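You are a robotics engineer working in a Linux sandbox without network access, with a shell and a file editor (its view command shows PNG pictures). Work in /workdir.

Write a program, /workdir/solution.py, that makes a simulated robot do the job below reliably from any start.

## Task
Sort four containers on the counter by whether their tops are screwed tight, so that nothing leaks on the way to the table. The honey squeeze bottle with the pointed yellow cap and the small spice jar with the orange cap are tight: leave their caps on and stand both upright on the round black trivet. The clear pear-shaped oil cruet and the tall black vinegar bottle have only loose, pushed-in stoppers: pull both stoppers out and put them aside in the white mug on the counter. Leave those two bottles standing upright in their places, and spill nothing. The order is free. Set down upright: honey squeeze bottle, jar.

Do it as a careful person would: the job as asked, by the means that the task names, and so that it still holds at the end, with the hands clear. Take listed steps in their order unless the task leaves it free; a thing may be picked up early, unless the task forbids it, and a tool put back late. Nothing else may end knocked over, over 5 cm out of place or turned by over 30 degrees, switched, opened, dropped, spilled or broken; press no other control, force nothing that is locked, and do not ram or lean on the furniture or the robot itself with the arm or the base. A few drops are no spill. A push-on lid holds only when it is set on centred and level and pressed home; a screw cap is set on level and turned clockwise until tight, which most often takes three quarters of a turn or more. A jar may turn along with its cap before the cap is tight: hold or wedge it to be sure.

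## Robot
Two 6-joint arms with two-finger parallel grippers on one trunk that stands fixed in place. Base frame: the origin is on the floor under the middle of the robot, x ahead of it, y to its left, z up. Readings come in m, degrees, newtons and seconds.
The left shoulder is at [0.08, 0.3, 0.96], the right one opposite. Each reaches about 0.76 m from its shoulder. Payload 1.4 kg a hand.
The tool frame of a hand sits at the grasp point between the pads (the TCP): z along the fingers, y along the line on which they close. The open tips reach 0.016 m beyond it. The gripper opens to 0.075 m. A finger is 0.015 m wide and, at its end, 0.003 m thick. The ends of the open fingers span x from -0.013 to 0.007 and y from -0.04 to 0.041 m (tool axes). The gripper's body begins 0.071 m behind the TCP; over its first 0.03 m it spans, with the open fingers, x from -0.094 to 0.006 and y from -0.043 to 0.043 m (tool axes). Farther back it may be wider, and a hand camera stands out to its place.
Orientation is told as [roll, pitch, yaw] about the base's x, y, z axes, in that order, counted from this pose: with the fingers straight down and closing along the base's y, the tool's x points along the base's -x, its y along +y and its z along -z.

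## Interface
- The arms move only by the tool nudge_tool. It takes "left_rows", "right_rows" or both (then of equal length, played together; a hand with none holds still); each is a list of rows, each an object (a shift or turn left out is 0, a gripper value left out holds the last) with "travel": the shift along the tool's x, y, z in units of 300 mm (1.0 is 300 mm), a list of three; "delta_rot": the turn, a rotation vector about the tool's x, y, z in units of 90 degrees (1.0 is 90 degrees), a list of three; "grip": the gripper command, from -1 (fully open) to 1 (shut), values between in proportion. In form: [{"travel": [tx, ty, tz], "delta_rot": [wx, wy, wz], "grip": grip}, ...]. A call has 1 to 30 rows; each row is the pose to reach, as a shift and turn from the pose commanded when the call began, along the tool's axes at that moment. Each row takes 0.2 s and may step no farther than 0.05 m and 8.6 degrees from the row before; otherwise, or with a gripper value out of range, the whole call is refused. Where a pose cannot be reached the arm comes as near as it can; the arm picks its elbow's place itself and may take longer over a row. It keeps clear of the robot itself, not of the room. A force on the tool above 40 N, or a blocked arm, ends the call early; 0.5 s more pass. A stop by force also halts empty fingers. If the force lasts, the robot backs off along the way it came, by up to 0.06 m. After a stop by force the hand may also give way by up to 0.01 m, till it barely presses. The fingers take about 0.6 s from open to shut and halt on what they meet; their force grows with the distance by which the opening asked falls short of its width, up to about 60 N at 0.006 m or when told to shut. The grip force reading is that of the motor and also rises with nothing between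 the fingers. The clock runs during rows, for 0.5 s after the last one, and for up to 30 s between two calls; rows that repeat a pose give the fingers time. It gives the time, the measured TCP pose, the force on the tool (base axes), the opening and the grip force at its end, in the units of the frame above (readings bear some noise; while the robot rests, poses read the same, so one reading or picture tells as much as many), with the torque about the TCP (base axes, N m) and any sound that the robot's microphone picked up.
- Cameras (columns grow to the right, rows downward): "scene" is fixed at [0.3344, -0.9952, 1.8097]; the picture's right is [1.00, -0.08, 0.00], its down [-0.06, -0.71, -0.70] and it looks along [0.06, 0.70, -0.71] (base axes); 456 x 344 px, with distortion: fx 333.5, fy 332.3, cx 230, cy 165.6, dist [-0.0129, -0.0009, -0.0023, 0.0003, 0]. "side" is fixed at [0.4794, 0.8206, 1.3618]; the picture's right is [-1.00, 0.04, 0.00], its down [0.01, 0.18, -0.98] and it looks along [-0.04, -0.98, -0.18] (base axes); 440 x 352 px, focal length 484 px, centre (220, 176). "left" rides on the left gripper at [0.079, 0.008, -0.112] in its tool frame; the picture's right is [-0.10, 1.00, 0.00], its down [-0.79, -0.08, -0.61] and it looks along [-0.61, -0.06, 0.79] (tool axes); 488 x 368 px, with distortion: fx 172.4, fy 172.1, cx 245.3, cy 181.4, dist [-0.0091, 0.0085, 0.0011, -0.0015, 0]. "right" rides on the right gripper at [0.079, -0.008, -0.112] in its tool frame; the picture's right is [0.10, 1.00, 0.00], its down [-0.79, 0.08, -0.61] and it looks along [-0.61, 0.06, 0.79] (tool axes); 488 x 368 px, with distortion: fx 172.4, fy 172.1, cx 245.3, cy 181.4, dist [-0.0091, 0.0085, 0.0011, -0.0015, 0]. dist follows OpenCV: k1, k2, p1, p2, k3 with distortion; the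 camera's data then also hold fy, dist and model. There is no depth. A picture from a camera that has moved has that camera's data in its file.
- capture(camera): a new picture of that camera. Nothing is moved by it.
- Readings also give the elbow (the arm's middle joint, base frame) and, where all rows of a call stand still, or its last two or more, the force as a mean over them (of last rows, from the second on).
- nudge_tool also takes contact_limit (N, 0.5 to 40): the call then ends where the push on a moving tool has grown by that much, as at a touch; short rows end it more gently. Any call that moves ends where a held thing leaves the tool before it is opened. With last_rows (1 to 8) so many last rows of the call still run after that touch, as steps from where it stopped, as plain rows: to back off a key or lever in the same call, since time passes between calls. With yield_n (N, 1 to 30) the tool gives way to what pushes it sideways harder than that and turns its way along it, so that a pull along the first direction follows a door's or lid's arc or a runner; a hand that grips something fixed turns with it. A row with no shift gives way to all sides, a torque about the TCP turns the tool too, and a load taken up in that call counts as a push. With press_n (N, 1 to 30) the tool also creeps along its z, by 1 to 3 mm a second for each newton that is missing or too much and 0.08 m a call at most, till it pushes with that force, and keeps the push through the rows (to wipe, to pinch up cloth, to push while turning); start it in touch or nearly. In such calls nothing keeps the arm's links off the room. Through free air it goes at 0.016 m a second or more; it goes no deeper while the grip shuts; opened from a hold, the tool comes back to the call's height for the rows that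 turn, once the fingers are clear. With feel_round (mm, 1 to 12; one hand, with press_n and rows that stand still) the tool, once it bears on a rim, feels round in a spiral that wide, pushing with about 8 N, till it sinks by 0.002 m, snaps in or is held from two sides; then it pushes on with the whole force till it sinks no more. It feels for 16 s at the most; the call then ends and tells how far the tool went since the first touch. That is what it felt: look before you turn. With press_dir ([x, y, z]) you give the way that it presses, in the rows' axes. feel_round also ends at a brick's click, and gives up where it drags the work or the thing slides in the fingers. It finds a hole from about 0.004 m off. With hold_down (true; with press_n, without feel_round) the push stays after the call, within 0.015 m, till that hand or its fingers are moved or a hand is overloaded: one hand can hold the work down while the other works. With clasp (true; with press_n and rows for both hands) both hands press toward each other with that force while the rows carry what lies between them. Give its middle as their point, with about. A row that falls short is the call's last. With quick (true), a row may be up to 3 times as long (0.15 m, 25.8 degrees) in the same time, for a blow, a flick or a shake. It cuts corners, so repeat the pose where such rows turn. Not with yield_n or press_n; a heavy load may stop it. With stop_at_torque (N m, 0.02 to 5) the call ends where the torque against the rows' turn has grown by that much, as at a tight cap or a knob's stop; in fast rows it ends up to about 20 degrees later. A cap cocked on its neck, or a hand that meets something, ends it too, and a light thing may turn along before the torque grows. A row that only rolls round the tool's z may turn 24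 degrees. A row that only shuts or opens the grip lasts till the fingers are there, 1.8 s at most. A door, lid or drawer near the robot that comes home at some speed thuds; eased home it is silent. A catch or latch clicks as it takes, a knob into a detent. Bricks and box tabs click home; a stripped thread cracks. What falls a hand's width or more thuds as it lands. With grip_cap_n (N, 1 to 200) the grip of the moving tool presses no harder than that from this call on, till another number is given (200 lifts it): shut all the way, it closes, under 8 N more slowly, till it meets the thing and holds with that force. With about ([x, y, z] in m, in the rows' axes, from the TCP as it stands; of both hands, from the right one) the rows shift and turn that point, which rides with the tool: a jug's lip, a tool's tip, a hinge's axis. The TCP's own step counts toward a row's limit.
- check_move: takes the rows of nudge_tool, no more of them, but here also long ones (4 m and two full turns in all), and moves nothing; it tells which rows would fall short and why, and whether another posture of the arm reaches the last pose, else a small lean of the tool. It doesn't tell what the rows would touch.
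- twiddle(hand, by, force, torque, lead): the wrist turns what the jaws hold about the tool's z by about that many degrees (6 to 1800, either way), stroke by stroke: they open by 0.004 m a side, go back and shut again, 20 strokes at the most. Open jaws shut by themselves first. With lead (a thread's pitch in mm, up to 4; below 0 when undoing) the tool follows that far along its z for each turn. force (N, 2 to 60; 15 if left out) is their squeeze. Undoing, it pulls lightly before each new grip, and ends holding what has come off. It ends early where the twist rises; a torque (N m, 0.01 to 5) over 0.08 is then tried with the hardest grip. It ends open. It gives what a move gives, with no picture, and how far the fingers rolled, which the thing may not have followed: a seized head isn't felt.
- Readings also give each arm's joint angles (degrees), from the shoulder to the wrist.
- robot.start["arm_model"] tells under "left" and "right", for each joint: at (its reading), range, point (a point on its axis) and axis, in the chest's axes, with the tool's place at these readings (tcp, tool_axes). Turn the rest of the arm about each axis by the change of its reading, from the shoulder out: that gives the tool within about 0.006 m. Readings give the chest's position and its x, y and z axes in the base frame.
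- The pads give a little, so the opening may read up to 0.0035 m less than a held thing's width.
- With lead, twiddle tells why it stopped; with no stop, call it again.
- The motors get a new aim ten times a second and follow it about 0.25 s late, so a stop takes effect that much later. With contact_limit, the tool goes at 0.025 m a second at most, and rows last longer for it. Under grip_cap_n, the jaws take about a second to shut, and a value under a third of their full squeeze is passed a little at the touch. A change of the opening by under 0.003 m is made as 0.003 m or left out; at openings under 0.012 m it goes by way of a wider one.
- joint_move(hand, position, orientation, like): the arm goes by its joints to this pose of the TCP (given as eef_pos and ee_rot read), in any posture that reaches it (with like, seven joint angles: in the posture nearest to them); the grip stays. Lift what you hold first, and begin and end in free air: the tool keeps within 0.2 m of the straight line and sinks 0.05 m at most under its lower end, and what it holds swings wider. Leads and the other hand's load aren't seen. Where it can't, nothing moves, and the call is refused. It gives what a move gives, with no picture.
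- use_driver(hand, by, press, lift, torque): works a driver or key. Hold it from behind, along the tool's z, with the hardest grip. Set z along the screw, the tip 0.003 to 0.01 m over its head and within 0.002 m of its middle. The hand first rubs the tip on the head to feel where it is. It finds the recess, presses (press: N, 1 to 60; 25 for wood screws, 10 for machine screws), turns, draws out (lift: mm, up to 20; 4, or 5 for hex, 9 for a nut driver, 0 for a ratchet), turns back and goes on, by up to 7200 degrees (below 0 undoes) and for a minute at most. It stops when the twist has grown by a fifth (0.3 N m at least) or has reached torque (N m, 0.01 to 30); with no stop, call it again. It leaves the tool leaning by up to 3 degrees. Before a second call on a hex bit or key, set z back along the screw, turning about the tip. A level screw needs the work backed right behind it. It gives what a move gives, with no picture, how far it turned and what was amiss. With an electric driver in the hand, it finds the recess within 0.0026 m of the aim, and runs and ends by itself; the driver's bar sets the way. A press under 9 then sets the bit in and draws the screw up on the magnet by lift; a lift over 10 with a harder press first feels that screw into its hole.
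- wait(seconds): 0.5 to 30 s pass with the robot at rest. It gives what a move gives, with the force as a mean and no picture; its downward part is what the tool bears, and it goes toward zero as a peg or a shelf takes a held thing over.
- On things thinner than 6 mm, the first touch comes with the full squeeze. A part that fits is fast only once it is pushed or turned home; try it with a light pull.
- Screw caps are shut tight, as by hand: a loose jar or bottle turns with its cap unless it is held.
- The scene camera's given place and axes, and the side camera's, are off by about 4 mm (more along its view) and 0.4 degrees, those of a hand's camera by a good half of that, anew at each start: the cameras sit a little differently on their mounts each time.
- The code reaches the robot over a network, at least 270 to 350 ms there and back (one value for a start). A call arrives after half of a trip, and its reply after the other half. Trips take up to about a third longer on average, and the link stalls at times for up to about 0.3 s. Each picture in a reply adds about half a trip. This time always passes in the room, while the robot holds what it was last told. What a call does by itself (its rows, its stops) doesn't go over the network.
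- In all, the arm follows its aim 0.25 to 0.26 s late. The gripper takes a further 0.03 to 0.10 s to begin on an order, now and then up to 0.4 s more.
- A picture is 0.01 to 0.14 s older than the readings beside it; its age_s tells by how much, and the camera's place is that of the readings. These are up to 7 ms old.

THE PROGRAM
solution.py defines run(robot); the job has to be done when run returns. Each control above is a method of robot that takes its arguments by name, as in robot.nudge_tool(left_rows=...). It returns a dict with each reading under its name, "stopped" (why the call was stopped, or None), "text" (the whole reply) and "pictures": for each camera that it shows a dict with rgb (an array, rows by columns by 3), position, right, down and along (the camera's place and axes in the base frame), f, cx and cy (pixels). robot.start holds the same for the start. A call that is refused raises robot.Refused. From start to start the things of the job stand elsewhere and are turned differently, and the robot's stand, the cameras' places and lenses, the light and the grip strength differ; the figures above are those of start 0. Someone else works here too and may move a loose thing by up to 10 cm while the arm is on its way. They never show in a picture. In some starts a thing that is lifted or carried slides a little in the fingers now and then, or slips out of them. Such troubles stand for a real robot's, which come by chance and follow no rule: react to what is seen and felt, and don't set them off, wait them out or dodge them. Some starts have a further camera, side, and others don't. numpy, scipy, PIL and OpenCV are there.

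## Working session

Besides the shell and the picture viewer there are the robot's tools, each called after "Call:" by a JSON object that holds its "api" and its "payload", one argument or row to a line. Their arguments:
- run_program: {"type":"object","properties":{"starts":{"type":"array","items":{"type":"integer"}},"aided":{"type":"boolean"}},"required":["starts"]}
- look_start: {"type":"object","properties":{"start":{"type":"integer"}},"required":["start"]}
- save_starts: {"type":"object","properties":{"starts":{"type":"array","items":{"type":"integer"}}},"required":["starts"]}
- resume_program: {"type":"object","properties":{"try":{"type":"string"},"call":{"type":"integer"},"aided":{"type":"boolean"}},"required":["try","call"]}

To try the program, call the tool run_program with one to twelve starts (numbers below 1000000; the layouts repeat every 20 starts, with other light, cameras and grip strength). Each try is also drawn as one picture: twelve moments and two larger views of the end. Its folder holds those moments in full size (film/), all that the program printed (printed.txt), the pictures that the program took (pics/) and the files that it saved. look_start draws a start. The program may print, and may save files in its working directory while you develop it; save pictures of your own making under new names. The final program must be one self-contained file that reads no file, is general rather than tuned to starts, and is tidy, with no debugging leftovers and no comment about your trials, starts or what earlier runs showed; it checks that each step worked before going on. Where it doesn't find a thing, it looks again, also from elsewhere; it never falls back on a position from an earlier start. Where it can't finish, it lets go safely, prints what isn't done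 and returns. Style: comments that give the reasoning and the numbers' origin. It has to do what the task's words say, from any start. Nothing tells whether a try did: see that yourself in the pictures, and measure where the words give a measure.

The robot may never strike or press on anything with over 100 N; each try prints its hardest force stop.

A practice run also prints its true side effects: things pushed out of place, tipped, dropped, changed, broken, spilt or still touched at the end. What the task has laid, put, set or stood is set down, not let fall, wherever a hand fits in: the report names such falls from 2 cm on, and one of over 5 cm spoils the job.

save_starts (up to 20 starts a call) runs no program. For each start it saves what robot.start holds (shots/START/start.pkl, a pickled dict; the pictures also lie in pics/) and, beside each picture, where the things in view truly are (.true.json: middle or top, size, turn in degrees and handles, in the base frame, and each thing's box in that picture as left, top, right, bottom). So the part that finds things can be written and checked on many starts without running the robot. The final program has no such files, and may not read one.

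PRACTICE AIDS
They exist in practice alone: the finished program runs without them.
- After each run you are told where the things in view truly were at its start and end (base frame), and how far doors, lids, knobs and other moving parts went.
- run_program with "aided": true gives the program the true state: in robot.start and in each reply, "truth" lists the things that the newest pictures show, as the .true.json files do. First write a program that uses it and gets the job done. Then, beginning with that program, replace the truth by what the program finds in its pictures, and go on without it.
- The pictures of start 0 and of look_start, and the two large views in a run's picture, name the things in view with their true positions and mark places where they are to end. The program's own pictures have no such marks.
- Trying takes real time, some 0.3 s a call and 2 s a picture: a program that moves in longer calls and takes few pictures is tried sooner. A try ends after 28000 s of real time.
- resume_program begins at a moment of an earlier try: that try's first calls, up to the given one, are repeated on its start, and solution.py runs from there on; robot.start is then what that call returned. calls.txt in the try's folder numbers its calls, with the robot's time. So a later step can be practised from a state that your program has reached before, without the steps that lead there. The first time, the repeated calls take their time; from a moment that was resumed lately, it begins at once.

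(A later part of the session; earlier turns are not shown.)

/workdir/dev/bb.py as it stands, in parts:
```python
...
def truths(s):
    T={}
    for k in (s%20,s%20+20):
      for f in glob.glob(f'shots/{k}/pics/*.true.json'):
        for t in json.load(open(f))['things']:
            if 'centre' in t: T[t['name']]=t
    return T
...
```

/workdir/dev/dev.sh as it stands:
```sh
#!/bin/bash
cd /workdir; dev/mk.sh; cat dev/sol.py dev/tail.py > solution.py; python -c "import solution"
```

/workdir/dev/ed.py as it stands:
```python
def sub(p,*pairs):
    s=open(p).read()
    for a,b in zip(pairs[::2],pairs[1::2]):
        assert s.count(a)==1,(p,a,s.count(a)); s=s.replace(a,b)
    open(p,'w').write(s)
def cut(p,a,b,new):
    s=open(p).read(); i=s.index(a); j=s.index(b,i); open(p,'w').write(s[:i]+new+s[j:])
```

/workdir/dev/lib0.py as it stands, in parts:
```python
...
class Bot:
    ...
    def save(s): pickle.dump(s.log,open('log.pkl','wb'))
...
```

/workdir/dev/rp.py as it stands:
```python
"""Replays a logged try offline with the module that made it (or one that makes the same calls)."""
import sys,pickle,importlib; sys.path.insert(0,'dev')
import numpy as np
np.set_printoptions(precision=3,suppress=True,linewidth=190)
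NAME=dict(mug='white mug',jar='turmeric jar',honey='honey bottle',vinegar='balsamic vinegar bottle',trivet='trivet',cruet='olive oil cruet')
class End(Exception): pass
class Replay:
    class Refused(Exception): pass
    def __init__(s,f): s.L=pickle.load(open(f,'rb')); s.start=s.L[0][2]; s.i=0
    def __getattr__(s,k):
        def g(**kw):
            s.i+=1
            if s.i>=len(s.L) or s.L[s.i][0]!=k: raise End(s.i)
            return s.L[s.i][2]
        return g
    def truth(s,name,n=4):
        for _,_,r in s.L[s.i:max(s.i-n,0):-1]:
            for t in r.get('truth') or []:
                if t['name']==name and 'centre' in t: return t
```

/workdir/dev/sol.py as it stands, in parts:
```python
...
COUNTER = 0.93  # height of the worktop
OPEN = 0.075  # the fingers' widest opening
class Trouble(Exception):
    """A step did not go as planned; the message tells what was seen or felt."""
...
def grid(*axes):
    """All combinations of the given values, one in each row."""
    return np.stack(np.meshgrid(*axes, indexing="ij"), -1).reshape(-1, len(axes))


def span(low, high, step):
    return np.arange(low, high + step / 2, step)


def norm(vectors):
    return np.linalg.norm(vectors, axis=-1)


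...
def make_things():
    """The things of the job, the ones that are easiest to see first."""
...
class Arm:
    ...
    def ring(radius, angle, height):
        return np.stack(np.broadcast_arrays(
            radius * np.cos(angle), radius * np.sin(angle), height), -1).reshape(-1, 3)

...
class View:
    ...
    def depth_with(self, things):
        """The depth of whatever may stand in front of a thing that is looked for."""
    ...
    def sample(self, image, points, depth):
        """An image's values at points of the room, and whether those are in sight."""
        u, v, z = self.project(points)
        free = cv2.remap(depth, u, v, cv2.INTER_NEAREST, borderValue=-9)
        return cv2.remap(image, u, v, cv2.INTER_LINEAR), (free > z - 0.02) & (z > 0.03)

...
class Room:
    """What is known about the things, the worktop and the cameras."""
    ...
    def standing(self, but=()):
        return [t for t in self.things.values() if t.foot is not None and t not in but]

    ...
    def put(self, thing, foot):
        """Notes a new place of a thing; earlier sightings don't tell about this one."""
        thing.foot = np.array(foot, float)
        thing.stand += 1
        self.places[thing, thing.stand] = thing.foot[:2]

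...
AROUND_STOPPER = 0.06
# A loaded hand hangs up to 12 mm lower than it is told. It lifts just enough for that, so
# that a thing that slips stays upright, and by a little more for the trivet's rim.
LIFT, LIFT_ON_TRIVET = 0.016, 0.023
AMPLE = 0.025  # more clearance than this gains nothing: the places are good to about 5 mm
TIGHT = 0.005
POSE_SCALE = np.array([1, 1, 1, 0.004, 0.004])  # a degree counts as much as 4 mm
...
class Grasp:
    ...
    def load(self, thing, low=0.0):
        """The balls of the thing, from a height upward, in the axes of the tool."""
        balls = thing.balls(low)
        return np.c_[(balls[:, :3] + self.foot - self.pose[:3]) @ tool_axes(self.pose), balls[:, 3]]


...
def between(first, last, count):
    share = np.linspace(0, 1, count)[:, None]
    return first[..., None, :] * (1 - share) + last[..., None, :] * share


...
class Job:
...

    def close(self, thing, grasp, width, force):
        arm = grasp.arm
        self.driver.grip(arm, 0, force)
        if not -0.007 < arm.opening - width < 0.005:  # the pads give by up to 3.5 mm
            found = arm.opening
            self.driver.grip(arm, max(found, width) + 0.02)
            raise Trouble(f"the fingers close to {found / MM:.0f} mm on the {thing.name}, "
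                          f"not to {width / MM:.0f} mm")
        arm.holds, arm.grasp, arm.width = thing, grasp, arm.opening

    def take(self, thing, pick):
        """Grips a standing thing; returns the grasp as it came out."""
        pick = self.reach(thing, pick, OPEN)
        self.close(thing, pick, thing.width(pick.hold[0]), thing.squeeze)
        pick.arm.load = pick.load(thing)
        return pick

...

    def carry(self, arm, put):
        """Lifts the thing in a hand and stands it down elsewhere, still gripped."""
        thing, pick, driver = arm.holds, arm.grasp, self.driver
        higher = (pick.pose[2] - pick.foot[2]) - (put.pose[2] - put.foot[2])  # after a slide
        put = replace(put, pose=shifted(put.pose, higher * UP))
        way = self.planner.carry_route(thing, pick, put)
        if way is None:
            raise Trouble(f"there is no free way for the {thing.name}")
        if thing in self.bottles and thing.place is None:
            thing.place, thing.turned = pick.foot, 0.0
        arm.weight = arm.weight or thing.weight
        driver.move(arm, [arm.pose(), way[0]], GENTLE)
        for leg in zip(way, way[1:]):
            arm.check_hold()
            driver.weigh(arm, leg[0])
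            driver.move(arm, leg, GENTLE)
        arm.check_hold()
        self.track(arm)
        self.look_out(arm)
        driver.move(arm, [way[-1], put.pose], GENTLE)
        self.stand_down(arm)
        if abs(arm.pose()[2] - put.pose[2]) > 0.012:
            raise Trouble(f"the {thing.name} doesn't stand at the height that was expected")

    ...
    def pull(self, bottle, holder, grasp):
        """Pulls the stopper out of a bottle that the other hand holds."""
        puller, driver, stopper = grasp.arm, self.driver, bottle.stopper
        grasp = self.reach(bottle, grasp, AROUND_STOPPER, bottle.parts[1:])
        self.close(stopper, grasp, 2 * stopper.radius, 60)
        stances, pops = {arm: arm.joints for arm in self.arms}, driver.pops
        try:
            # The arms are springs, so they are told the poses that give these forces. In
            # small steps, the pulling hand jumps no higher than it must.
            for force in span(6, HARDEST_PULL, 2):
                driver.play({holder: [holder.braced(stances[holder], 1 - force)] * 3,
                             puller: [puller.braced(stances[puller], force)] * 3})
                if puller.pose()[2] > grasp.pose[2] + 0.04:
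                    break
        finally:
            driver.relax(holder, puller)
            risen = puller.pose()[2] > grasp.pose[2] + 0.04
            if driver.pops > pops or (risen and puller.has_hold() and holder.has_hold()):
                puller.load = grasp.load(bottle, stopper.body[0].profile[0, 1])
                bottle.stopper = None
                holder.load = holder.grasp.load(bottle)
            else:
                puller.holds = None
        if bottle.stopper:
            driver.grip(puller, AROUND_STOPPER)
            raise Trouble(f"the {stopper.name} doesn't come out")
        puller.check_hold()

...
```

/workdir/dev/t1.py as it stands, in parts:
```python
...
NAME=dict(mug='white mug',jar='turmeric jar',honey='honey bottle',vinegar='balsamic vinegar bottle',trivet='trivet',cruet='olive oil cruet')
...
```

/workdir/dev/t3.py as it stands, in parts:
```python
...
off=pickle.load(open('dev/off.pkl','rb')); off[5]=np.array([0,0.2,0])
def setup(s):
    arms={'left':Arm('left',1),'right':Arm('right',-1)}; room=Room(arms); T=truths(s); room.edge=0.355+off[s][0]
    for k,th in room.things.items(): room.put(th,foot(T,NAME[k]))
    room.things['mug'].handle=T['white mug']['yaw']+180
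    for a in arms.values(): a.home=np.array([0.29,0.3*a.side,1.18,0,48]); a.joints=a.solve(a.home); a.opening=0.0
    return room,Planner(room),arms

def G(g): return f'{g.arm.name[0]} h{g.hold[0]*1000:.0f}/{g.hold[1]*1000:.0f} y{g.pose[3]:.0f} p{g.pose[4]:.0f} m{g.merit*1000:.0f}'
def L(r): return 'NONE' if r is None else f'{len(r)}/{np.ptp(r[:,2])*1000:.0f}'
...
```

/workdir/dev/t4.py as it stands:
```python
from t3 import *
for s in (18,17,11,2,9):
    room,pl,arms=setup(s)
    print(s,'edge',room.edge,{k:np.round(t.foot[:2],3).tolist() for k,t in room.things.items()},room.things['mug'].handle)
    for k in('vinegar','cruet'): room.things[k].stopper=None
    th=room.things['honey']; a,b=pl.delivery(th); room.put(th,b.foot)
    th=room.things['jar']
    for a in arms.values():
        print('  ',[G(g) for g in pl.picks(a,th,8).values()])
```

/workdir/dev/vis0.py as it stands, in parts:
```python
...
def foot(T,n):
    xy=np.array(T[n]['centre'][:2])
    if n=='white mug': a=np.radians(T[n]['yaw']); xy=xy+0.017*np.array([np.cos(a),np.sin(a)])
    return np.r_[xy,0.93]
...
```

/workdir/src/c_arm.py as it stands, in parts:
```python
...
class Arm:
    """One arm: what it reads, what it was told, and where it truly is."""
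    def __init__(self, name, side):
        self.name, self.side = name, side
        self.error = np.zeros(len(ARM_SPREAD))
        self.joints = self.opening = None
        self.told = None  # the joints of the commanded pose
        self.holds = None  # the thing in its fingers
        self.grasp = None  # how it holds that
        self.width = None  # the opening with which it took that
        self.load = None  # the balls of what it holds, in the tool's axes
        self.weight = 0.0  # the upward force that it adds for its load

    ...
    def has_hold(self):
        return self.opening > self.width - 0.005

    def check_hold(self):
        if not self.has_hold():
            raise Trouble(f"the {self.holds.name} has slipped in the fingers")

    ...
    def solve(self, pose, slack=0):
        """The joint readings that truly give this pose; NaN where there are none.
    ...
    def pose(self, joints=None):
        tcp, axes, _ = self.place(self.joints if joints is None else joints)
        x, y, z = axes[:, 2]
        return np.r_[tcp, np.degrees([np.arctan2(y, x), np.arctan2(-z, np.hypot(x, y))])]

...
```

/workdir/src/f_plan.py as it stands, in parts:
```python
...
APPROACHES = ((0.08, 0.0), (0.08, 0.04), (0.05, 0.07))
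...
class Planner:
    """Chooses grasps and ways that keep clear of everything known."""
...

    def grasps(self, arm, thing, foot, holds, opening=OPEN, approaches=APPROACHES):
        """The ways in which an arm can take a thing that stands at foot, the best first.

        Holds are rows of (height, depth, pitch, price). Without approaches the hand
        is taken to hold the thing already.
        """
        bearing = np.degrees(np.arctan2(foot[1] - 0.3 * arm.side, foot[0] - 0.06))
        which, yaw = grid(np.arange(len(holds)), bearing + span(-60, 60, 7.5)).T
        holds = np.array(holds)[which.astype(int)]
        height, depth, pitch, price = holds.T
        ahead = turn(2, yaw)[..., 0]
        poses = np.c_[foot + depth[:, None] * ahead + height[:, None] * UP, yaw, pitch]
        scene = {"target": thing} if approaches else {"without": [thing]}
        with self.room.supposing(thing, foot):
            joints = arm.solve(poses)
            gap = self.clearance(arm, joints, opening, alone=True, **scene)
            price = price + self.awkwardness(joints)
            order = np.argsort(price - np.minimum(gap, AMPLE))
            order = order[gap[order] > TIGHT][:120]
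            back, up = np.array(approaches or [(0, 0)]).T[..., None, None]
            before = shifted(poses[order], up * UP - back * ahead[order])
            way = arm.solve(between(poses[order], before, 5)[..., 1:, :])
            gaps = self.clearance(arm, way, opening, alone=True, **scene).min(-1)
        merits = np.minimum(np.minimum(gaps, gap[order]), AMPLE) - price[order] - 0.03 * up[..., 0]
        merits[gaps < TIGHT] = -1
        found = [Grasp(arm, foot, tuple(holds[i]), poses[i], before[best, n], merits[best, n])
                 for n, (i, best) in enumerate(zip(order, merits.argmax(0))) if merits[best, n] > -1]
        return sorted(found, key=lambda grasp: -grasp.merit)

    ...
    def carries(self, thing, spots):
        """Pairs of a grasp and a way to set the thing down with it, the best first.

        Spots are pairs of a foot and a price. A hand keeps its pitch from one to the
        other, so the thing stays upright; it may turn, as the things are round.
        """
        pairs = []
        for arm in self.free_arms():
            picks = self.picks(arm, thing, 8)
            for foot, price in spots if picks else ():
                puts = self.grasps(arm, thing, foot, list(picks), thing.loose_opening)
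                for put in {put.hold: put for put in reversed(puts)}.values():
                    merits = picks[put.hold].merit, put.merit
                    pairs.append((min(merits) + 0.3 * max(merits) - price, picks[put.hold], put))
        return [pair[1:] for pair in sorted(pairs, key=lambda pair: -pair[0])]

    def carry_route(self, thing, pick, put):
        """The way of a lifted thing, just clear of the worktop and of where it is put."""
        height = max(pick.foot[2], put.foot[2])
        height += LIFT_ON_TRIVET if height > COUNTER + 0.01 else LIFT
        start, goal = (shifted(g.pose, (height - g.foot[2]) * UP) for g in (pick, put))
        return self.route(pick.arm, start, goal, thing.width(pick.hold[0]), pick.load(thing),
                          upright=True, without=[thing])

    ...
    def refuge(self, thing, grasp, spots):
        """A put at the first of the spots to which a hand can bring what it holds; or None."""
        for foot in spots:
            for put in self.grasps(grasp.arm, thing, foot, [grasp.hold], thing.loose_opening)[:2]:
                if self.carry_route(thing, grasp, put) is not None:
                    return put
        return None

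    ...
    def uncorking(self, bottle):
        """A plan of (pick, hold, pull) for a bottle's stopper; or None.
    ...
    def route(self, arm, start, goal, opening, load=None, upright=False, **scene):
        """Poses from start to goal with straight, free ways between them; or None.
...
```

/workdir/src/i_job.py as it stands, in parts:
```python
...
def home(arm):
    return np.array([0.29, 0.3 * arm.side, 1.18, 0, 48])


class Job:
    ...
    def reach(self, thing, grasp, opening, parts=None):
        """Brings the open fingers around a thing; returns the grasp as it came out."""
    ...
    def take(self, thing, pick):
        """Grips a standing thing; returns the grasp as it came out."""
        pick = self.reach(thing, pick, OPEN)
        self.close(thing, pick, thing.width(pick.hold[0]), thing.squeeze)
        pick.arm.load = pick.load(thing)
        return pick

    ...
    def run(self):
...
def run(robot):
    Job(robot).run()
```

```bash
cd /workdir; cat > /tmp/e2.py <<'E'
import sys; sys.path.insert(0,'dev')
from ed import *
sub('src/c_arm.py',
'''        self.width = None  # the opening with which it took that
''','''        self.narrowest = None  # with less opening than this, that has slipped
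''',
'''        return self.opening > self.width - 0.005
''','''        return self.opening > self.narrowest
''')
sub('src/f_plan.py',
'''# A loaded hand hangs up to 12 mm lower than it is told. It lifts just enough for that, so
# that a thing that slips stays upright, and by a little more for the trivet's rim.
LIFT, LIFT_ON_TRIVET = 0.016, 0.023
''','''# A loaded hand hangs up to 12 mm lower than it is told. It lifts just enough for that, so
# that a thing that slips out stays upright. The trivet's rim is passed higher, in case the
# thing has slid by a centimetre, but still less than 5 cm above the worktop.
LIFT, LIFT_ON_TRIVET = 0.016, 0.030
''')
sub('src/i_job.py',
'''    def close(self, thing, grasp, width, force):
        arm = grasp.arm
''','''    def close(self, thing, grasp, force):
        arm, height = grasp.arm, grasp.hold[0]
        width = thing.width(height)
''',
'''        arm.holds, arm.grasp, arm.width = thing, grasp, arm.opening
''','''        arm.holds, arm.grasp = thing, grasp
        # A slide of 12 mm does no harm, and the opening creeps by up to 1 mm on its own.
        arm.narrowest = arm.opening - (width - thing.width(height + 0.012)) - 0.002
''',
'self.close(thing, pick, thing.width(pick.hold[0]), thing.squeeze)','self.close(thing, pick, thing.squeeze)',
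'self.close(stopper, grasp, 2 * stopper.radius, 60)','self.close(stopper, grasp, 60)',
'''        for leg in zip(way, way[1:]):
            arm.check_hold()
''','''        for leg in self.legs(thing, way):
            arm.check_hold()
''',
'''    def carry(self, arm, put):''','''    def legs(self, thing, way):
        """The legs of a carry, with a stop before the trivet: what has slipped would drag that."""
        for first, last in zip(way, way[1:]):
            poses = between(first, last, 40)
            gaps = norm(poses[:, :2] - self.trivet.foot[:2]) - self.trivet.radius - thing.radius
            stop = poses[np.argmax(gaps < 0.025)]
            if norm(stop[:2] - first[:2]) > 0.01:
                yield first, stop
                first = stop
            yield first, last

    def carry(self, arm, put):''')
E
python /tmp/e2.py; dev/dev.sh; python -c "
import sys; sys.path.insert(0,'dev')
from sol import *
T=make_things()
for k,h in(('vinegar',.257),('cruet',.228)):
    s=T[k].stopper; print(s.width(h),s.width(h+.012))
"; cd dev; cd ..; time python dev/t3.py 18 17 13; python dev/t4.py
```

```text
0.027600000000000003 0.027600000000000003
0.026000000000000002 0.026000000000000002
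18 | vin r h140/6 y29 p0 m20 > 0cm y29 + y-55 p8 m23 2/0 | cru l h115/6 y8 p0 m25 > 14cm y-29 + y73 p-16 m15 2/0 2.4
   | honey r h70/6 y35 p22 m24 > m21 2/0 | jar NO 1.4
17 | vin r h140/6 y49 p0 m24 > 0cm y49 + y-45 p16 m24 2/0 | cru l h115/6 y-2 p0 m25 > 24cm y-34 + y65 p8 m24 5/0 4.9
   | relay r h126/6 y-12 p0 m3 7/85 | honey r h126/6 y20 p15 m15 > m17 2/0 | relay l h97/-7 y-14 p5 m-6 2/0 | jar r h90/-1 y-4 p10 m12 > m12 5/0 9.5
13 | vin l h140/6 y52 p0 m15 > 22cm y-35 + y64 p0 m24 7/59 | cru l h115/6 y9 p0 m25 > 27cm y-24 + y64 p16 m24 8/0 13.5
   | honey r h70/6 y35 p22 m24 > m21 2/0 | relay l h97/6 y45 p22 m8 2/0 | jar r h58/6 y33 p22 m19 > m20 3/0 3.6
18 edge 0.45500000000000007 {'mug': [0.517, 0.065], 'jar': [0.616, 0.131], 'honey': [0.649, 0.009], 'vinegar': [0.586, 0.205], 'trivet': [0.561, -0.291], 'cruet': [0.575, 0.374]} 222.0
   []
   ['r h97/6 y60 p15 m-7']
17 edge 0.505 {'mug': [0.621, -0.125], 'jar': [0.757, 0.02], 'honey': [0.738, -0.075], 'vinegar': [0.583, 0.16], 'trivet': [0.664, -0.3], 'cruet': [0.636, 0.28]} 161.0
real	0m35.750s
user	0m35.294s
sys	0m0.664s
Traceback (most recent call last):
  File "/workdir/dev/t4.py", line 6, in <module>
    th=room.things['honey']; a,b=pl.delivery(th); room.put(th,b.foot)
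                             ^^^
TypeError: cannot unpack non-iterable NoneType object
```

```bash
cd /workdir; cat dev/t1.py | head -30; cat > /tmp/b.py <<'E'
import sys; sys.path.insert(0,'dev')
from t3 import *
for s in range(20):
    T=truths(s); o=off[s][:2]
    print(s,np.round(o,2),' '.join(f"{k[:3]}({(np.array(T[NAME[k]]['centre'][:2])-o)[0]:.3f},{(np.array(T[NAME[k]]['centre'][:2])-o)[1]:.3f})" for k in NAME))
E
python /tmp/b.py
```

```text
import sys,time,pickle; sys.path.insert(0,'dev')
import sol; from sol import *
from vis0 import truths,foot
from PIL import Image
np.set_printoptions(precision=3,suppress=True,linewidth=170)
NAME=dict(mug='white mug',jar='turmeric jar',honey='honey bottle',vinegar='balsamic vinegar bottle',trivet='trivet',cruet='olive oil cruet')
def views(f):
    arms={'left':Arm('left',1),'right':Arm('right',-1)}; V=[]
    for r in pickle.load(open(f,'rb')):
        if 'time' in r:
            for a in arms.values(): a.read(r)
        for c,p in r.get('pictures',{}).items(): V.append(View(c,p,arms))
    return arms,V
if __name__=='__main__':
    arms,V=views('runs/008_start0/log.pkl'); arms,V2=views('runs/011_start3/log.pkl'); out=[]
    for v in [V[i] for i in (1,5,7,8)]+[V2[i] for i in (0,3,7,13,16)]:
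        v.hide_arms(); im=(255*(v.rgb/255.)**.6).astype(np.uint8); m=(v.arm_depth<5).astype(np.uint8)
        im[cv2.dilate(m,np.ones((3,3)))!=m]=(0,255,0); z=np.zeros((368,488,3),np.uint8); z[:im.shape[0],:im.shape[1]]=im[::-1,::-1] if v.arm else im; out.append(z)
    Image.fromarray(np.vstack([np.hstack(out[i:i+3]) for i in (0,3,6)])).save('dev/z.png')
0 [0. 0.] mug(0.402,-0.361) jar(0.539,-0.254) hon(0.563,-0.388) vin(0.557,-0.175) tri(0.483,-0.575) cru(0.571,0.113)
1 [0.1  0.35] mug(0.405,-0.283) jar(0.594,-0.275) hon(0.565,-0.412) vin(0.469,-0.138) tri(0.470,-0.583) cru(0.408,0.052)
2 [0.1  0.45] mug(0.432,-0.312) jar(0.594,-0.257) hon(0.609,-0.336) vin(0.563,-0.185) tri(0.517,-0.501) cru(0.505,-0.028)
3 [0.   0.15] mug(0.417,-0.353) jar(0.572,-0.303) hon(0.576,-0.417) vin(0.520,-0.101) tri(0.476,-0.617) cru(0.567,0.123)
4 [0.   0.05] mug(0.411,-0.219) jar(0.594,-0.120) hon(0.554,-0.349) vin(0.450,-0.093) tri(0.489,-0.579) cru(0.423,0.117)
5 [0.  0.2] mug(0.458,-0.258) jar(0.573,-0.132) hon(0.618,-0.285) vin(0.436,-0.039) tri(0.490,-0.509) cru(0.580,0.078)
6 [0.05 0.1 ] mug(0.456,-0.272) jar(0.610,-0.250) hon(0.586,-0.361) vin(0.427,-0.093) tri(0.454,-0.544) cru(0.436,0.015)
7 [0.05 0.2 ] mug(0.424,-0.362) jar(0.615,-0.183) hon(0.537,-0.328) vin(0.526,-0.114) tri(0.481,-0.586) cru(0.479,0.059)
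8 [0.1  0.15] mug(0.447,-0.128) jar(0.485,-0.342) hon(0.588,-0.326) vin(0.547,-0.104) tri(0.472,-0.518) cru(0.554,0.078)
9 [0.1  0.35] mug(0.447,-0.261) jar(0.616,-0.265) hon(0.596,-0.337) vin(0.527,-0.126) tri(0.436,-0.565) cru(0.531,-0.008)
10 [0.05 0.  ] mug(0.431,-0.268) jar(0.616,-0.295) hon(0.541,-0.337) vin(0.522,-0.093) tri(0.456,-0.492) cru(0.454,0.117)
11 [0.15 0.2 ] mug(0.417,-0.305) jar(0.599,-0.243) hon(0.612,-0.336) vin(0.516,-0.137) tri(0.501,-0.529) cru(0.473,0.155)
12 [0.05 0.1 ] mug(0.438,-0.319) jar(0.544,-0.285) hon(0.559,-0.361) vin(0.523,-0.044) tri(0.475,-0.564) cru(0.575,0.149)
13 [0.1  0.35] mug(0.404,-0.125) jar(0.549,-0.130) hon(0.513,-0.263) vin(0.567,-0.052) tri(0.466,-0.595) cru(0.400,0.019)
14 [0.05 0.2 ] mug(0.427,-0.208) jar(0.578,-0.197) hon(0.573,-0.496) vin(0.489,-0.086) tri(0.433,-0.484) cru(0.531,0.157)
15 [0.1  0.15] mug(0.410,-0.165) jar(0.590,-0.270) hon(0.502,-0.290) vin(0.541,-0.127) tri(0.486,-0.553) cru(0.520,-0.012)
16 [0.1  0.15] mug(0.430,-0.318) jar(0.498,-0.207) hon(0.546,-0.318) vin(0.422,-0.078) tri(0.461,-0.550) cru(0.491,0.163)
17 [0.15 0.2 ] mug(0.455,-0.319) jar(0.607,-0.180) hon(0.588,-0.275) vin(0.433,-0.040) tri(0.514,-0.500) cru(0.486,0.080)
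18 [0.1  0.35] mug(0.404,-0.296) jar(0.516,-0.219) hon(0.549,-0.341) vin(0.486,-0.145) tri(0.461,-0.641) cru(0.475,0.024)
19 [0.05 0.05] mug(0.403,-0.194) jar(0.525,-0.227) hon(0.600,-0.321) vin(0.553,-0.075) tri(0.507,-0.565) cru(0.575,0.150)
```

```bash
cd /workdir; cat > dev/t7.py <<'E'
"""Planning only, on the real layouts (0-19) and on made-up ones (20+), through the job's own step loop."""
import os; os.environ['OMP_NUM_THREADS']=os.environ['OPENBLAS_NUM_THREADS']='1'
from t3 import *
BOX=dict(mug=(.40,.46,-.37,-.12),jar=(.485,.62,-.345,-.115),honey=(.50,.62,-.50,-.26),vinegar=(.42,.57,-.19,-.035),trivet=(.43,.52,-.645,-.48),cruet=(.40,.58,-.03,.165))
def made(s):
    rng=np.random.default_rng(s); arms={'left':Arm('left',1),'right':Arm('right',-1)}; room=Room(arms); th=room.things
    while True:
        o=off[rng.integers(20)][:2]; P={k:np.array([rng.uniform(*b[:2]),rng.uniform(*b[2:])])+o for k,b in BOX.items()}
        R={k:t.radius+(0.012 if k=='mug' else 0) for k,t in th.items()}
        if any(norm(P[a]-P[b])<R[a]+R[b]+0.03 for a in P for b in P if a<b): continue
        if any(min(norm(P[k]-[.08,y]) for y in(.3,-.3))>(0.735 if k in('jar','honey') else 0.67) for k in P): continue
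        break
    h=rng.uniform(0,360); P['mug']=P['mug']-0.017*np.array([np.cos(np.radians(h)),np.sin(np.radians(h))])
    for k in P: room.put(th[k],np.r_[P[k],COUNTER])
    th['mug'].handle=h; room.edge=0.355+o[0]
    for a in arms.values(): a.joints=a.solve(home(a)); a.opening=0.0
    return room,Planner(room),arms
class Dry(Job):
    def __init__(s,room,pl,arms):
        s.room,s.planner,s.arms=room,pl,list(arms.values()); T=room.things; s.mug,s.trivet=T['mug'],T['trivet']
        s.bottles=[T['vinegar'],T['cruet']]; s.tight=[T['honey'],T['jar']]; s.stoppers=[b.stopper for b in s.bottles]; s.strays=[]; s.failures=Counter(); s.out=[]
        s.lookout=s; s.worst=1; s.lift=0
    def look(s,*a): pass
    def survey(s): pass
    def recover(s): pass
    def check(s): pass
    def note(s,tag,th,a,b,r):
        s.out.append(f'{tag}{th.name[:3]} {G(a)}>m{b.merit*1000:.0f} {L(r)}'); s.worst=min(s.worst,a.merit,b.merit); s.lift=max(s.lift,r[:,2].max()-a.pose[2])
    def transfer(s,th,plan):
        if not plan: s.out.append(th.name[:3]+' NO'); raise Trouble('')
        a,b=plan; r=s.planner.carry_route(th,a,b)
        if r is None: s.out.append(th.name[:3]+' noway'); raise Trouble('')
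        if s.planner.route(a.arm,home(a.arm),a.before,th.loose_opening) is None: s.out.append(th.name[:3]+' noreach'); raise Trouble('')
        if th in s.bottles and th.place is None: th.place,th.turned=a.foot,0
        th.turned+=b.pose[3]-a.pose[3]; s.note('' if b.foot[2]>0.94 else '~',th,a,b,r); s.room.put(th,b.foot)
    def uncork(s,th):
        C=s.planner.uncorking(th)
        if not C: s.out.append(th.name[:3]+' NOCORK'); raise Trouble('')
        a,b,c=C
        if a is not b:
            r=s.planner.carry_route(th,a,b)
            if r is None: s.out.append(th.name[:3]+' noway'); raise Trouble('')
            s.note('c',th,a,b,r)
        th.stopper=None
def one(s):
    import io,contextlib
    j=Dry(*(setup(s) if s<20 else made(s))); t0=time.time(); f=io.StringIO(); sol.ATTEMPTS=2
    P={k[:3]:np.round(t.foot[:2],2).tolist() for k,t in j.room.things.items()}
    with contextlib.redirect_stdout(f): j.run()
    ok=f.getvalue().endswith('Done.\n')
    return s,ok,j.worst,j.lift,time.time()-t0,' | '.join(j.out),str(P).replace("'",'').replace(' ','')
if __name__=='__main__':
    from multiprocessing import Pool
    S=eval(sys.argv[1]); res=Pool(2).map(one,S,1); pickle.dump(res,open('dev/t7.pkl','wb'))
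    for s,ok,w,l,t,o,P in res:
        if not ok or len(sys.argv)>2: print(s,'ok' if ok else 'FAIL',f'{t:.0f}s',o,'' if ok else P)
    print('ok',sum(r[1] for r in res),'/',len(res),'marginal',[r[0] for r in res if r[1] and r[2]<0.002],'high',[(r[0],int(r[3]*1000)) for r in res if r[3]>0.056],'time',np.percentile([r[4] for r in res],[50,90,100]))
E
sed -i 's/picks = {}\n//' src/f_plan.py; python - <<'E'
import sys; sys.path.insert(0,'dev')
from ed import *
sub('src/f_plan.py',
'def grasps(self, arm, thing, foot, holds, opening=OPEN, approaches=APPROACHES):','def grasps(self, arm, thing, foot, holds, opening=None, approaches=APPROACHES):',
'''        bearing = np.degrees(np.arctan2(foot[1] - 0.3 * arm.side, foot[0] - 0.06))
        which,''','''        opening = opening or thing.loose_opening
        bearing = np.degrees(np.arctan2(foot[1] - 0.3 * arm.side, foot[0] - 0.06))
        which,''',
'self.grasps(arm, thing, foot, list(picks), thing.loose_opening)','self.grasps(arm, thing, foot, list(picks))',
'[grasp.hold], thing.loose_opening)[:2]','[grasp.hold])[:2]')
sub('src/i_job.py','self.reach(thing, pick, OPEN)','self.reach(thing, pick, thing.loose_opening)')
E
dev/dev.sh; timeout 570 python dev/t7.py "range(70)"
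```

```text
ok 70 / 70 marginal [9, 11, 17, 18, 26, 45, 48, 61, 66, 69] high [(13, 75), (17, 100), (48, 78), (61, 91), (66, 58)] time [ 4.447 10.262 17.583]
```

```bash
cd /workdir; python - <<'E'
import pickle
for s,ok,w,l,t,o,P in pickle.load(open('dev/t7.pkl','rb')):
    if s in (9,11,13,17,18,48,61): print(s,o)
E
timeout 575 python dev/t7.py "range(70,250)"
```

```text
9 cvin l h140/6 y-8 p0 m21>m24 2/0 | coil l h115/6 y4 p0 m25>m24 3/0 | hon r h126/6 y41 p5 m16>m17 2/0 | spi l h90/6 y-26 p10 m-1>m15 7/0
11 coil l h115/6 y6 p0 m25>m24 2/0 | hon r h126/6 y21 p0 m16>m17 2/0 | ~spi r h97/-7 y43 p5 m-8>m-4 2/0 | spi r h58/6 y30 p22 m17>m20 3/0
13 cvin l h140/6 y52 p0 m15>m24 7/59 | coil l h115/6 y9 p0 m25>m25 8/0 | hon r h70/6 y35 p22 m21>m21 2/0 | ~spi l h58/6 y30 p38 m9>m20 2/0 | spi r h58/6 y33 p22 m19>m20 3/0
17 coil l h115/6 y-2 p0 m25>m25 5/0 | ~hon r h126/6 y-12 p0 m4>m6 7/85 | hon r h126/6 y20 p15 m15>m17 2/0 | ~spi l h97/-7 y-14 p5 m-6>m-2 2/0 | spi r h90/6 y11 p15 m15>m16 5/0
18 coil l h115/6 y8 p0 m25>m24 2/0 | hon r h70/6 y35 p22 m21>m21 2/0 | ~spi r h97/-1 y60 p15 m-12>m10 3/0 | spi r h58/6 y51 p30 m19>m20 3/0
48 cvin l h140/6 y8 p0 m21>m24 6/0 | coil l h115/6 y25 p0 m25>m25 6/0 | hon l h70/6 y-3 p22 m19>m19 2/0 | spi l h90/6 y-12 p15 m13>m-0 5/31
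61 cvin l h140/6 y-1 p0 m21>m23 6/75 | coil l h115/6 y14 p0 m25>m24 3/0 | hon r h70/6 y25 p22 m21>m21 2/0 | spi l h97/-7 y6 p5 m-13>m5 6/0
101 FAIL 4s cvin l h140/6 y-14 p0 m21>m24 2/0 | coil l h115/6 y4 p0 m25>m24 2/0 | hon r h70/6 y12 p22 m21>m21 2/0 | spi NO | spi NO {mug:[0.59,-0.04],jar:[0.77,0.05],hon:[0.68,-0.16],vin:[0.71,0.13],tri:[0.61,-0.37],cru:[0.64,0.35]}
112 FAIL 4s coil l h115/6 y4 p0 m25>m24 2/0 | hon r h126/6 y14 p0 m17>m17 2/0 | spi NO | spi NO {mug:[0.6,-0.02],jar:[0.69,0.05],hon:[0.74,-0.12],vin:[0.61,0.07],tri:[0.66,-0.44],cru:[0.69,0.34]}
125 FAIL 3s coil l h115/6 y-7 p0 m25>m24 2/0 | hon r h126/6 y23 p0 m16>m17 2/0 | spi NO | spi NO {mug:[0.58,-0.05],jar:[0.75,-0.01],hon:[0.76,-0.11],vin:[0.68,0.11],tri:[0.65,-0.36],cru:[0.68,0.22]}
129 FAIL 13s coil l h115/6 y-55 p0 m9>m11 7/0 | hon r h126/6 y18 p0 m17>m17 2/0 | spi NO | spi NO {mug:[0.58,0.07],jar:[0.76,0.03],hon:[0.75,-0.08],vin:[0.62,0.15],tri:[0.61,-0.41],cru:[0.72,0.18]}
136 FAIL 4s hon r h70/6 y60 p22 m17>m21 2/0 | spi NO | spi NO {mug:[0.47,-0.29],jar:[0.59,-0.1],hon:[0.61,-0.22],vin:[0.5,-0.11],tri:[0.55,-0.51],cru:[0.48,0.05]}
156 FAIL 9s cvin l h140/6 y-4 p0 m21>m23 3/0 | coil l h115/6 y27 p0 m25>m25 4/0 | hon r h70/6 y18 p22 m21>m21 2/0 | spi NO | spi NO {mug:[0.54,0.16],jar:[0.69,0.19],hon:[0.65,-0.01],vin:[0.64,0.26],tri:[0.56,-0.17],cru:[0.62,0.59]}
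161 FAIL 10s coil l h115/6 y4 p0 m25>m24 3/0 | hon l h126/6 y-5 p10 m15>m17 5/34 | spi NO | spi NO {mug:[0.54,0.01],jar:[0.68,0.17],hon:[0.67,0.08],vin:[0.6,0.2],tri:[0.55,-0.24],cru:[0.59,0.33]}
165 FAIL 5s coil l h115/6 y-7 p0 m25>m24 2/0 | hon r h70/6 y-1 p22 m21>m21 2/0 | spi NO | spi NO {mug:[0.51,-0.16],jar:[0.65,-0.01],hon:[0.71,-0.31],vin:[0.57,-0.03],tri:[0.58,-0.47],cru:[0.66,0.22]}
173 FAIL 5s cvin l h140/6 y-8 p0 m21>m24 2/0 | coil l h115/6 y19 p0 m25>m24 2/0 | hon r h70/6 y26 p22 m21>m21 2/0 | spi NO | spi NO {mug:[0.5,0.07],jar:[0.67,0.14],hon:[0.61,-0.03],vin:[0.63,0.22],tri:[0.59,-0.24],cru:[0.56,0.47]}
181 FAIL 10s cvin l h140/6 y-9 p0 m21>m24 2/0 | coil l h115/6 y10 p0 m25>m24 6/0 | hon r h86/6 y36 p15 m18>m19 2/0 | spi NO | spi NO {mug:[0.52,0.1],jar:[0.67,0.21],hon:[0.67,0.03],vin:[0.59,0.22],tri:[0.56,-0.2],cru:[0.67,0.41]}
185 FAIL 4s vin NOCORK | oil NOCORK | hon l h70/6 y-19 p22 m21>m21 2/0 | ~spi l h90/6 y-13 p10 m16>m16 2/0 | spi r h97/6 y30 p15 m16>m14 5/0 | vin NOCORK | oil NOCORK {mug:[0.51,0.3],jar:[0.71,0.15],hon:[0.63,0.1],vin:[0.63,0.34],tri:[0.57,-0.17],cru:[0.65,0.6]}
187 FAIL 4s coil l h115/6 y5 p0 m25>m24 2/0 | hon r h70/6 y14 p22 m21>m21 2/0 | spi NO | spi NO {mug:[0.56,-0.03],jar:[0.68,0.05],hon:[0.72,-0.14],vin:[0.59,0.09],tri:[0.58,-0.33],cru:[0.64,0.35]}
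194 FAIL 4s coil l h115/6 y-16 p0 m25>m24 3/0 | hon r h126/6 y22 p0 m15>m17 2/0 | spi NO | spi NO {mug:[0.6,-0.09],jar:[0.75,-0.02],hon:[0.76,-0.12],vin:[0.66,0.11],tri:[0.58,-0.37],cru:[0.69,0.21]}
215 FAIL 4s vin NOCORK | hon r h70/6 y10 p22 m21>m21 2/0 | ~spi r h90/-7 y22 p10 m1>m6 2/0 | spi r h58/6 y15 p22 m19>m20 3/0 | vin NOCORK {mug:[0.56,0.09],jar:[0.75,-0.02],hon:[0.66,-0.19],vin:[0.66,0.15],tri:[0.61,-0.39],cru:[0.59,0.21]}
223 FAIL 3s hon r h70/6 y9 p22 m21>m21 2/0 | spi NO | spi NO {mug:[0.57,-0.04],jar:[0.65,0.05],hon:[0.72,-0.19],vin:[0.58,0.11],tri:[0.58,-0.41],cru:[0.56,0.22]}
234 FAIL 8s oil NOCORK | hon r h126/6 y37 p0 m15>m17 2/0 | spi l h97/6 y5 p22 m0>m-1 6/0 | oil noway {mug:[0.54,0.06],jar:[0.63,0.12],hon:[0.69,0.06],vin:[0.55,0.23],tri:[0.59,-0.13],cru:[0.66,0.35]}
236 FAIL 7s coil l h115/6 y14 p0 m25>m24 7/0 | hon r h70/6 y27 p22 m21>m21 2/0 | spi NO | spi NO {mug:[0.5,0.06],jar:[0.61,0.21],hon:[0.66,0.0],vin:[0.54,0.25],tri:[0.53,-0.26],cru:[0.55,0.43]}
239 FAIL 3s hon r h86/6 y26 p30 m16>m19 2/0 | spi NO | spi NO {mug:[0.44,-0.33],jar:[0.53,-0.13],hon:[0.59,-0.34],vin:[0.44,-0.16],tri:[0.46,-0.57],cru:[0.51,-0.02]}
244 FAIL 4s hon r h86/6 y23 p30 m17>m19 2/0 | spi NO | spi NO {mug:[0.54,-0.19],jar:[0.66,-0.04],hon:[0.69,-0.22],vin:[0.54,-0.02],tri:[0.59,-0.43],cru:[0.61,0.14]}
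246 FAIL 3s coil l h115/6 y3 p0 m25>m24 2/0 | hon r h126/6 y23 p5 m17>m17 2/0 | spi NO | spi NO {mug:[0.56,0.03],jar:[0.69,0.08],hon:[0.72,-0.03],vin:[0.6,0.19],tri:[0.59,-0.21],cru:[0.55,0.33]}
ok 160 / 180 marginal [73, 78, 99, 109, 143, 144, 176, 198, 199, 209] high [(98, 162), (115, 65), (118, 80), (143, 169), (149, 106), (159, 57), (161, 82), (166, 91), (242, 61)] time [ 4.1    9.761 16.409]
```

```bash
cd /workdir; cat > dev/t8.py <<'E'
"""Margins of the survey: true match against the best false one."""
import os; os.environ['OMP_NUM_THREADS']=os.environ['OPENBLAS_NUM_THREADS']='1'
import sys,glob; sys.path.insert(0,'dev')
from rp import *
import sol as S
def one(f):
    R=Replay(f); j=S.Job(R); out=[]; old=j.room.search
    def search(th,views,xs,ys,slack):
        feet,m,sight=old(th,views,xs,ys,slack)
        if len(xs)>100:
            t=R.truth(NAME[[k for k,v in j.room.things.items() if v is th][0]],14); d=S.norm(feet[:,:2]-t['centre'][:2]); far=np.where(d>0.06,m,0); b=feet[far.argmax()]
            out.append(f"{th.name[:3]} {m[d<0.03].max():.2f}/{far.max():.2f}"+(f"@{b[0]:.2f},{b[1]-t['centre'][1]:+.2f}" if far.max()>0.7*m[d<0.03].max() else ''))
        return feet,m,sight
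    j.room.search=search
    try: j.survey()
    except End: out.append('END')
    return f[5:16]+(' S ' if 'side' in R.start['pictures'] else '   ')+' '.join(out)
if __name__=='__main__':
    from multiprocessing import Pool
    F=sorted(sum([glob.glob(f'runs/{a}/log.pkl') for a in sys.argv[1:]],[]))
    for l in Pool(2).imap(one,F): print(l,flush=True)
E
timeout 575 python dev/t8.py '012_*' '013_start[1-7]' '014_start1[028]' '015_start8' '016_start1[0146]' '016_start9' '017_*'
```

```text
013_start1/ S mug 0.59/0.17 spi 0.49/0.18 hon 0.42/0.13 vin 0.40/0.13 tri 0.37/0.31@0.63,-0.46 oil 0.33/0.15
013_start2/ S mug 0.57/0.23 spi 0.47/0.16 hon 0.44/0.16 vin 0.38/0.16 tri 0.35/0.34@0.62,-0.55 oil 0.29/0.14
013_start3/ S mug 0.56/0.20 spi 0.58/0.19 hon 0.48/0.18 vin 0.47/0.11 tri 0.38/0.31@0.54,+0.92 oil 0.29/0.10
013_start5/ S mug 0.60/0.17 spi 0.47/0.16 hon 0.45/0.14 vin 0.43/0.11 tri 0.36/0.22 oil 0.26/0.20@0.37,-0.94
013_start6/ S mug 0.57/0.22 spi 0.50/0.16 hon 0.52/0.18 vin 0.35/0.09 tri 0.40/0.27 oil 0.28/0.11
013_start7/ S mug 0.64/0.23 spi 0.45/0.21 hon 0.47/0.15 vin 0.43/0.09 tri 0.40/0.22 oil 0.31/0.13
014_start10 S mug 0.55/0.23 spi 0.52/0.18 hon 0.48/0.16 vin 0.38/0.11 tri 0.34/0.19 oil 0.24/0.14
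014_start12 S mug 0.59/0.19 spi 0.49/0.21 hon 0.50/0.19 vin 0.44/0.11 tri 0.36/0.26@0.52,+0.86 oil 0.29/0.10
014_start18 S mug 0.54/0.22 spi 0.49/0.19 hon 0.44/0.15 vin 0.41/0.14 tri 0.39/0.31@0.62,-0.40 oil 0.32/0.13
015_start8/ S mug 0.63/0.22 spi 0.57/0.15 hon 0.47/0.18 vin 0.34/0.10 tri 0.36/0.26@0.57,+0.81 oil 0.26/0.14
016_start10 S mug 0.55/0.22 spi 0.52/0.18 hon 0.47/0.17 vin 0.38/0.11 tri 0.34/0.20 oil 0.25/0.14
016_start11 S mug 0.53/0.19 spi 0.43/0.20 hon 0.39/0.17 vin 0.37/0.10 tri 0.39/0.25 oil 0.24/0.11
016_start14 S mug 0.63/0.24 spi 0.60/0.17 hon 0.47/0.17 vin 0.48/0.14 tri 0.39/0.27 oil 0.31/0.13
016_start16 S mug 0.59/0.21 spi 0.54/0.15 hon 0.47/0.15 vin 0.37/0.12 tri 0.37/0.23 oil 0.28/0.16
016_start9/ S mug 0.61/0.23 spi 0.45/0.15 hon 0.47/0.16 vin 0.38/0.13 tri 0.38/0.34@0.66,-0.47 oil 0.31/0.13
017_start13 S mug 0.51/0.16 spi 0.43/0.15 hon 0.41/0.13 vin 0.34/0.12 tri 0.38/0.31@0.62,-0.45 oil 0.32/0.16
017_start15 S mug 0.66/0.17 spi 0.40/0.15 hon 0.47/0.15 vin 0.33/0.10 tri 0.40/0.27 oil 0.27/0.13
017_start17 S mug 0.56/0.30 spi 0.41/0.15 hon 0.43/0.18 vin 0.37/0.12 tri 0.40/0.31@0.58,+0.80 oil 0.29/0.11
017_start19 S mug 0.59/0.19 spi 0.62/0.16 hon 0.48/0.17 vin 0.39/0.10 tri 0.38/0.23 oil 0.31/0.10
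017_start20 S mug 0.62/0.17 spi 0.55/0.19 hon 0.49/0.16 vin 0.40/0.10 tri 0.33/0.23 oil 0.32/0.11
017_start21 S mug 0.56/0.17 spi 0.50/0.18 hon 0.41/0.12 vin 0.40/0.11 tri 0.36/0.30@0.62,-0.46 oil 0.33/0.14
017_start22 S mug 0.55/0.22 spi 0.44/0.17 hon 0.42/0.15 vin 0.39/0.14 tri 0.36/0.34@0.62,-0.55 oil 0.26/0.14
017_start23 S mug 0.55/0.23 spi 0.52/0.18 hon 0.47/0.20 vin 0.43/0.11 tri 0.41/0.26 oil 0.29/0.14
```

```bash
cd /workdir; python - <<'E'
import pickle,glob,numpy as np,cv2
from PIL import Image
print([s for s in range(40) if 'side' not in pickle.load(open(f'shots/{s}/start.pkl','rb'))['pictures']])
L=pickle.load(open('runs/017_start22/log.pkl','rb'))
P=[(c,p) for k,kw,r in L[1:14] for c,p in (r.get('pictures') or {}).items()]
out=[]
for c,p in P:
    im=p['rgb']; im=im[::-1,::-1] if c in('left','right') else im
    z=np.zeros((368,488,3),np.uint8); z[:im.shape[0],:im.shape[1]]=(255*(im/255.)**.7).astype(np.uint8); out.append(z)
Image.fromarray(np.vstack([np.hstack(out[:3]),np.hstack(out[3:6])])).save('dev/z.png')
E
```

```text
[]
```

View /workdir/dev/z.png

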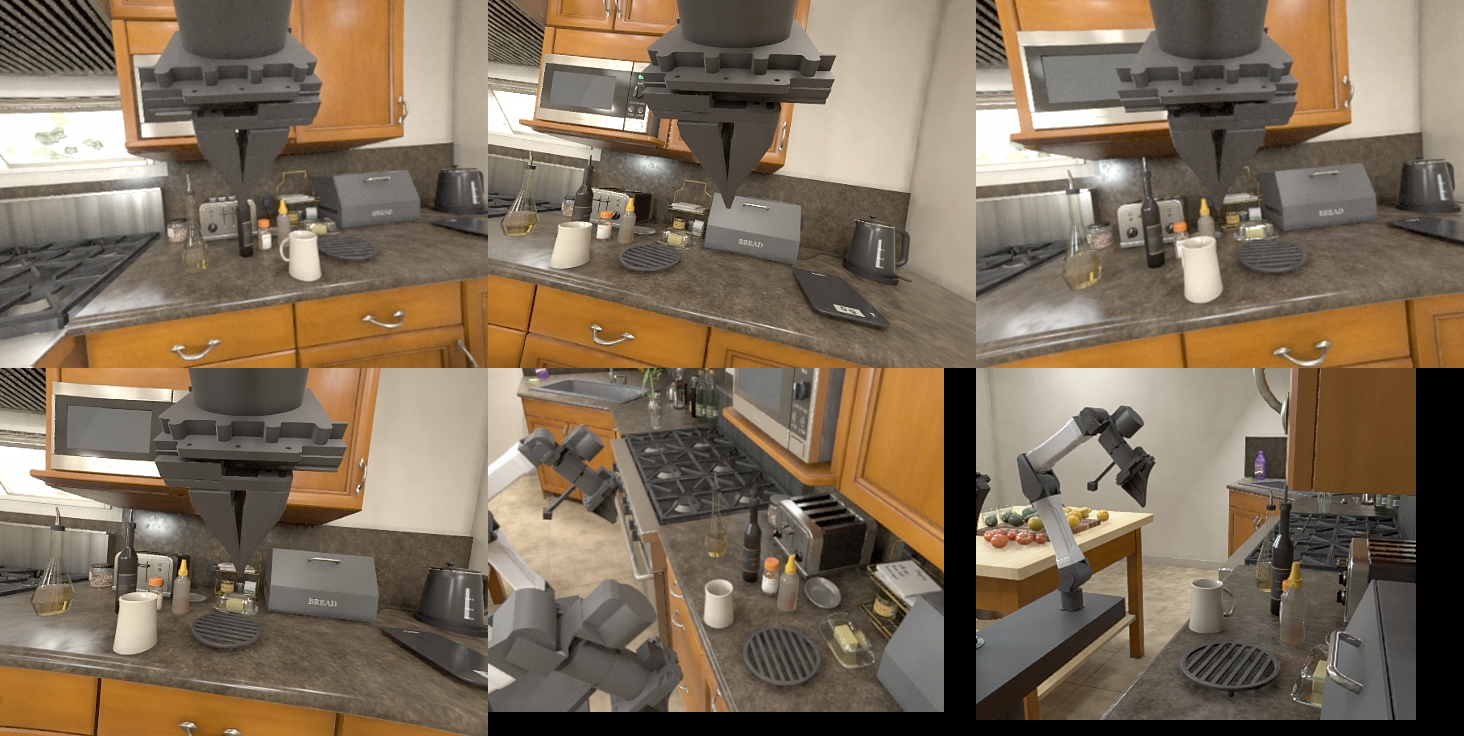

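```bash
cd /workdir; cat > dev/t9.py <<'E'
import os; os.environ['OMP_NUM_THREADS']=os.environ['OPENBLAS_NUM_THREADS']='1'
import sys,glob; sys.path.insert(0,'dev')
from rp import *
import sol as S
from sol import *
def one(f):
    R=Replay(f); j=S.Job(R); V=[]; old=j.lookout.find_handle
    j.lookout.find_handle=lambda v: V.extend(v)
    j.survey(); room=j.room; th=room.things['trivet']; true=th.foot.copy(); out=[]
    xs,ys=span(0.36,0.86,0.006),span(-0.75,0.55,0.006); feet=grid(xs,ys,[COUNTER]); d=norm(feet-true)
    a=np.linspace(0,2*np.pi,18,endpoint=False); ring=lambda r,z: np.c_[r*np.cos(a),r*np.sin(a),0*a+z]
    on=np.vstack([ring(.03,.018),ring(.06,.018)]); by=ring(.115,0)
    for views in (V,[v for v in V if v.camera!='side']):
        _,m,_=room.search(th,views,xs,ys,1); acc=np.zeros((4,len(feet)))
        for v in views:
            dep=v.depth_with(room.standing(but=[th]))
            g=v.colour[...,0]; busy=np.sqrt(np.maximum(cv2.blur(g*g,(7,7))-cv2.blur(g,(7,7))**2,0))
            off=((v.colour-v.worktop)/(0.35,0.05,0.06)).astype('f4'); top=np.exp(-.5*(off*off).sum(2))
            b,s=v.sample(np.minimum(busy/0.15,1),feet[:,None]+on,dep); t,s2=v.sample(top,feet[:,None]+by,dep)
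            acc+=[(b*s).mean(1),s.mean(1),(t*s2).mean(1),s2.mean(1)]
        b=acc[0]/(acc[1]+.3); t=acc[2]/(acc[3]+.3); i=d.argmin(); k=np.where(d>.06,m,0).argmax()
        f2=lambda x: f'{x[d<.02].max():.2f}/{x[d>.06].max():.2f}'
        out.append(f'm {f2(m)} busy {b[i]:.2f}/{b[k]:.2f} top {t[i]:.2f}/{t[k]:.2f} mb {f2(m*b)} mbt {f2(m*b*t)}')
    return f[5:16]+' '+' || '.join(out)
if __name__=='__main__':
    from multiprocessing import Pool
    F=sorted(sum([glob.glob(f'runs/{a}/log.pkl') for a in sys.argv[1:]],[]))
    for l in Pool(2).imap(one,F): print(l,flush=True)
E
timeout 575 python dev/t9.py '013_start[235]' '014_start1[028]' '016_start9' '017_start17' '017_start2[02]'
```

```text
013_start2/ m 0.36/0.35 busy 0.71/0.38 top 0.60/0.27 mb 0.26/0.16 mbt 0.15/0.07 || m 0.37/0.35 busy 0.66/0.38 top 0.59/0.27 mb 0.24/0.16 mbt 0.14/0.07
013_start3/ m 0.37/0.33 busy 0.86/0.70 top 0.58/0.22 mb 0.31/0.23 mbt 0.19/0.07 || m 0.36/0.33 busy 0.83/0.70 top 0.58/0.22 mb 0.30/0.23 mbt 0.19/0.06
013_start5/ m 0.36/0.24 busy 0.92/0.71 top 0.55/0.15 mb 0.33/0.18 mbt 0.19/0.06 || m 0.39/0.25 busy 0.90/0.70 top 0.55/0.17 mb 0.35/0.17 mbt 0.20/0.06
014_start10 m 0.35/0.20 busy 0.92/0.52 top 0.41/0.33 mb 0.32/0.16 mbt 0.14/0.06 || m 0.37/0.22 busy 0.89/0.56 top 0.42/0.34 mb 0.33/0.15 mbt 0.14/0.06
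014_start12 m 0.36/0.27 busy 0.75/0.76 top 0.57/0.15 mb 0.28/0.20 mbt 0.15/0.07 || m 0.39/0.27 busy 0.74/0.76 top 0.59/0.15 mb 0.29/0.20 mbt 0.16/0.07
014_start18 m 0.39/0.32 busy 0.66/0.34 top 0.53/0.37 mb 0.26/0.16 mbt 0.15/0.08 || m 0.41/0.37 busy 0.64/0.19 top 0.55/0.30 mb 0.27/0.17 mbt 0.15/0.09
016_start9/ m 0.39/0.35 busy 0.81/0.35 top 0.40/0.34 mb 0.32/0.17 mbt 0.16/0.09 || m 0.38/0.35 busy 0.77/0.35 top 0.45/0.34 mb 0.30/0.17 mbt 0.18/0.09
017_start17 m 0.40/0.31 busy 0.64/0.80 top 0.55/0.18 mb 0.26/0.25 mbt 0.14/0.07 || m 0.41/0.31 busy 0.61/0.80 top 0.55/0.18 mb 0.25/0.25 mbt 0.14/0.07
017_start20 m 0.36/0.24 busy 0.83/0.74 top 0.52/0.16 mb 0.29/0.19 mbt 0.16/0.06 || m 0.34/0.24 busy 0.81/0.74 top 0.56/0.16 mb 0.28/0.19 mbt 0.17/0.06
017_start22 m 0.37/0.34 busy 0.72/0.32 top 0.58/0.33 mb 0.27/0.16 mbt 0.17/0.07 || m 0.38/0.34 busy 0.67/0.32 top 0.59/0.33 mb 0.26/0.16 mbt 0.16/0.07
```

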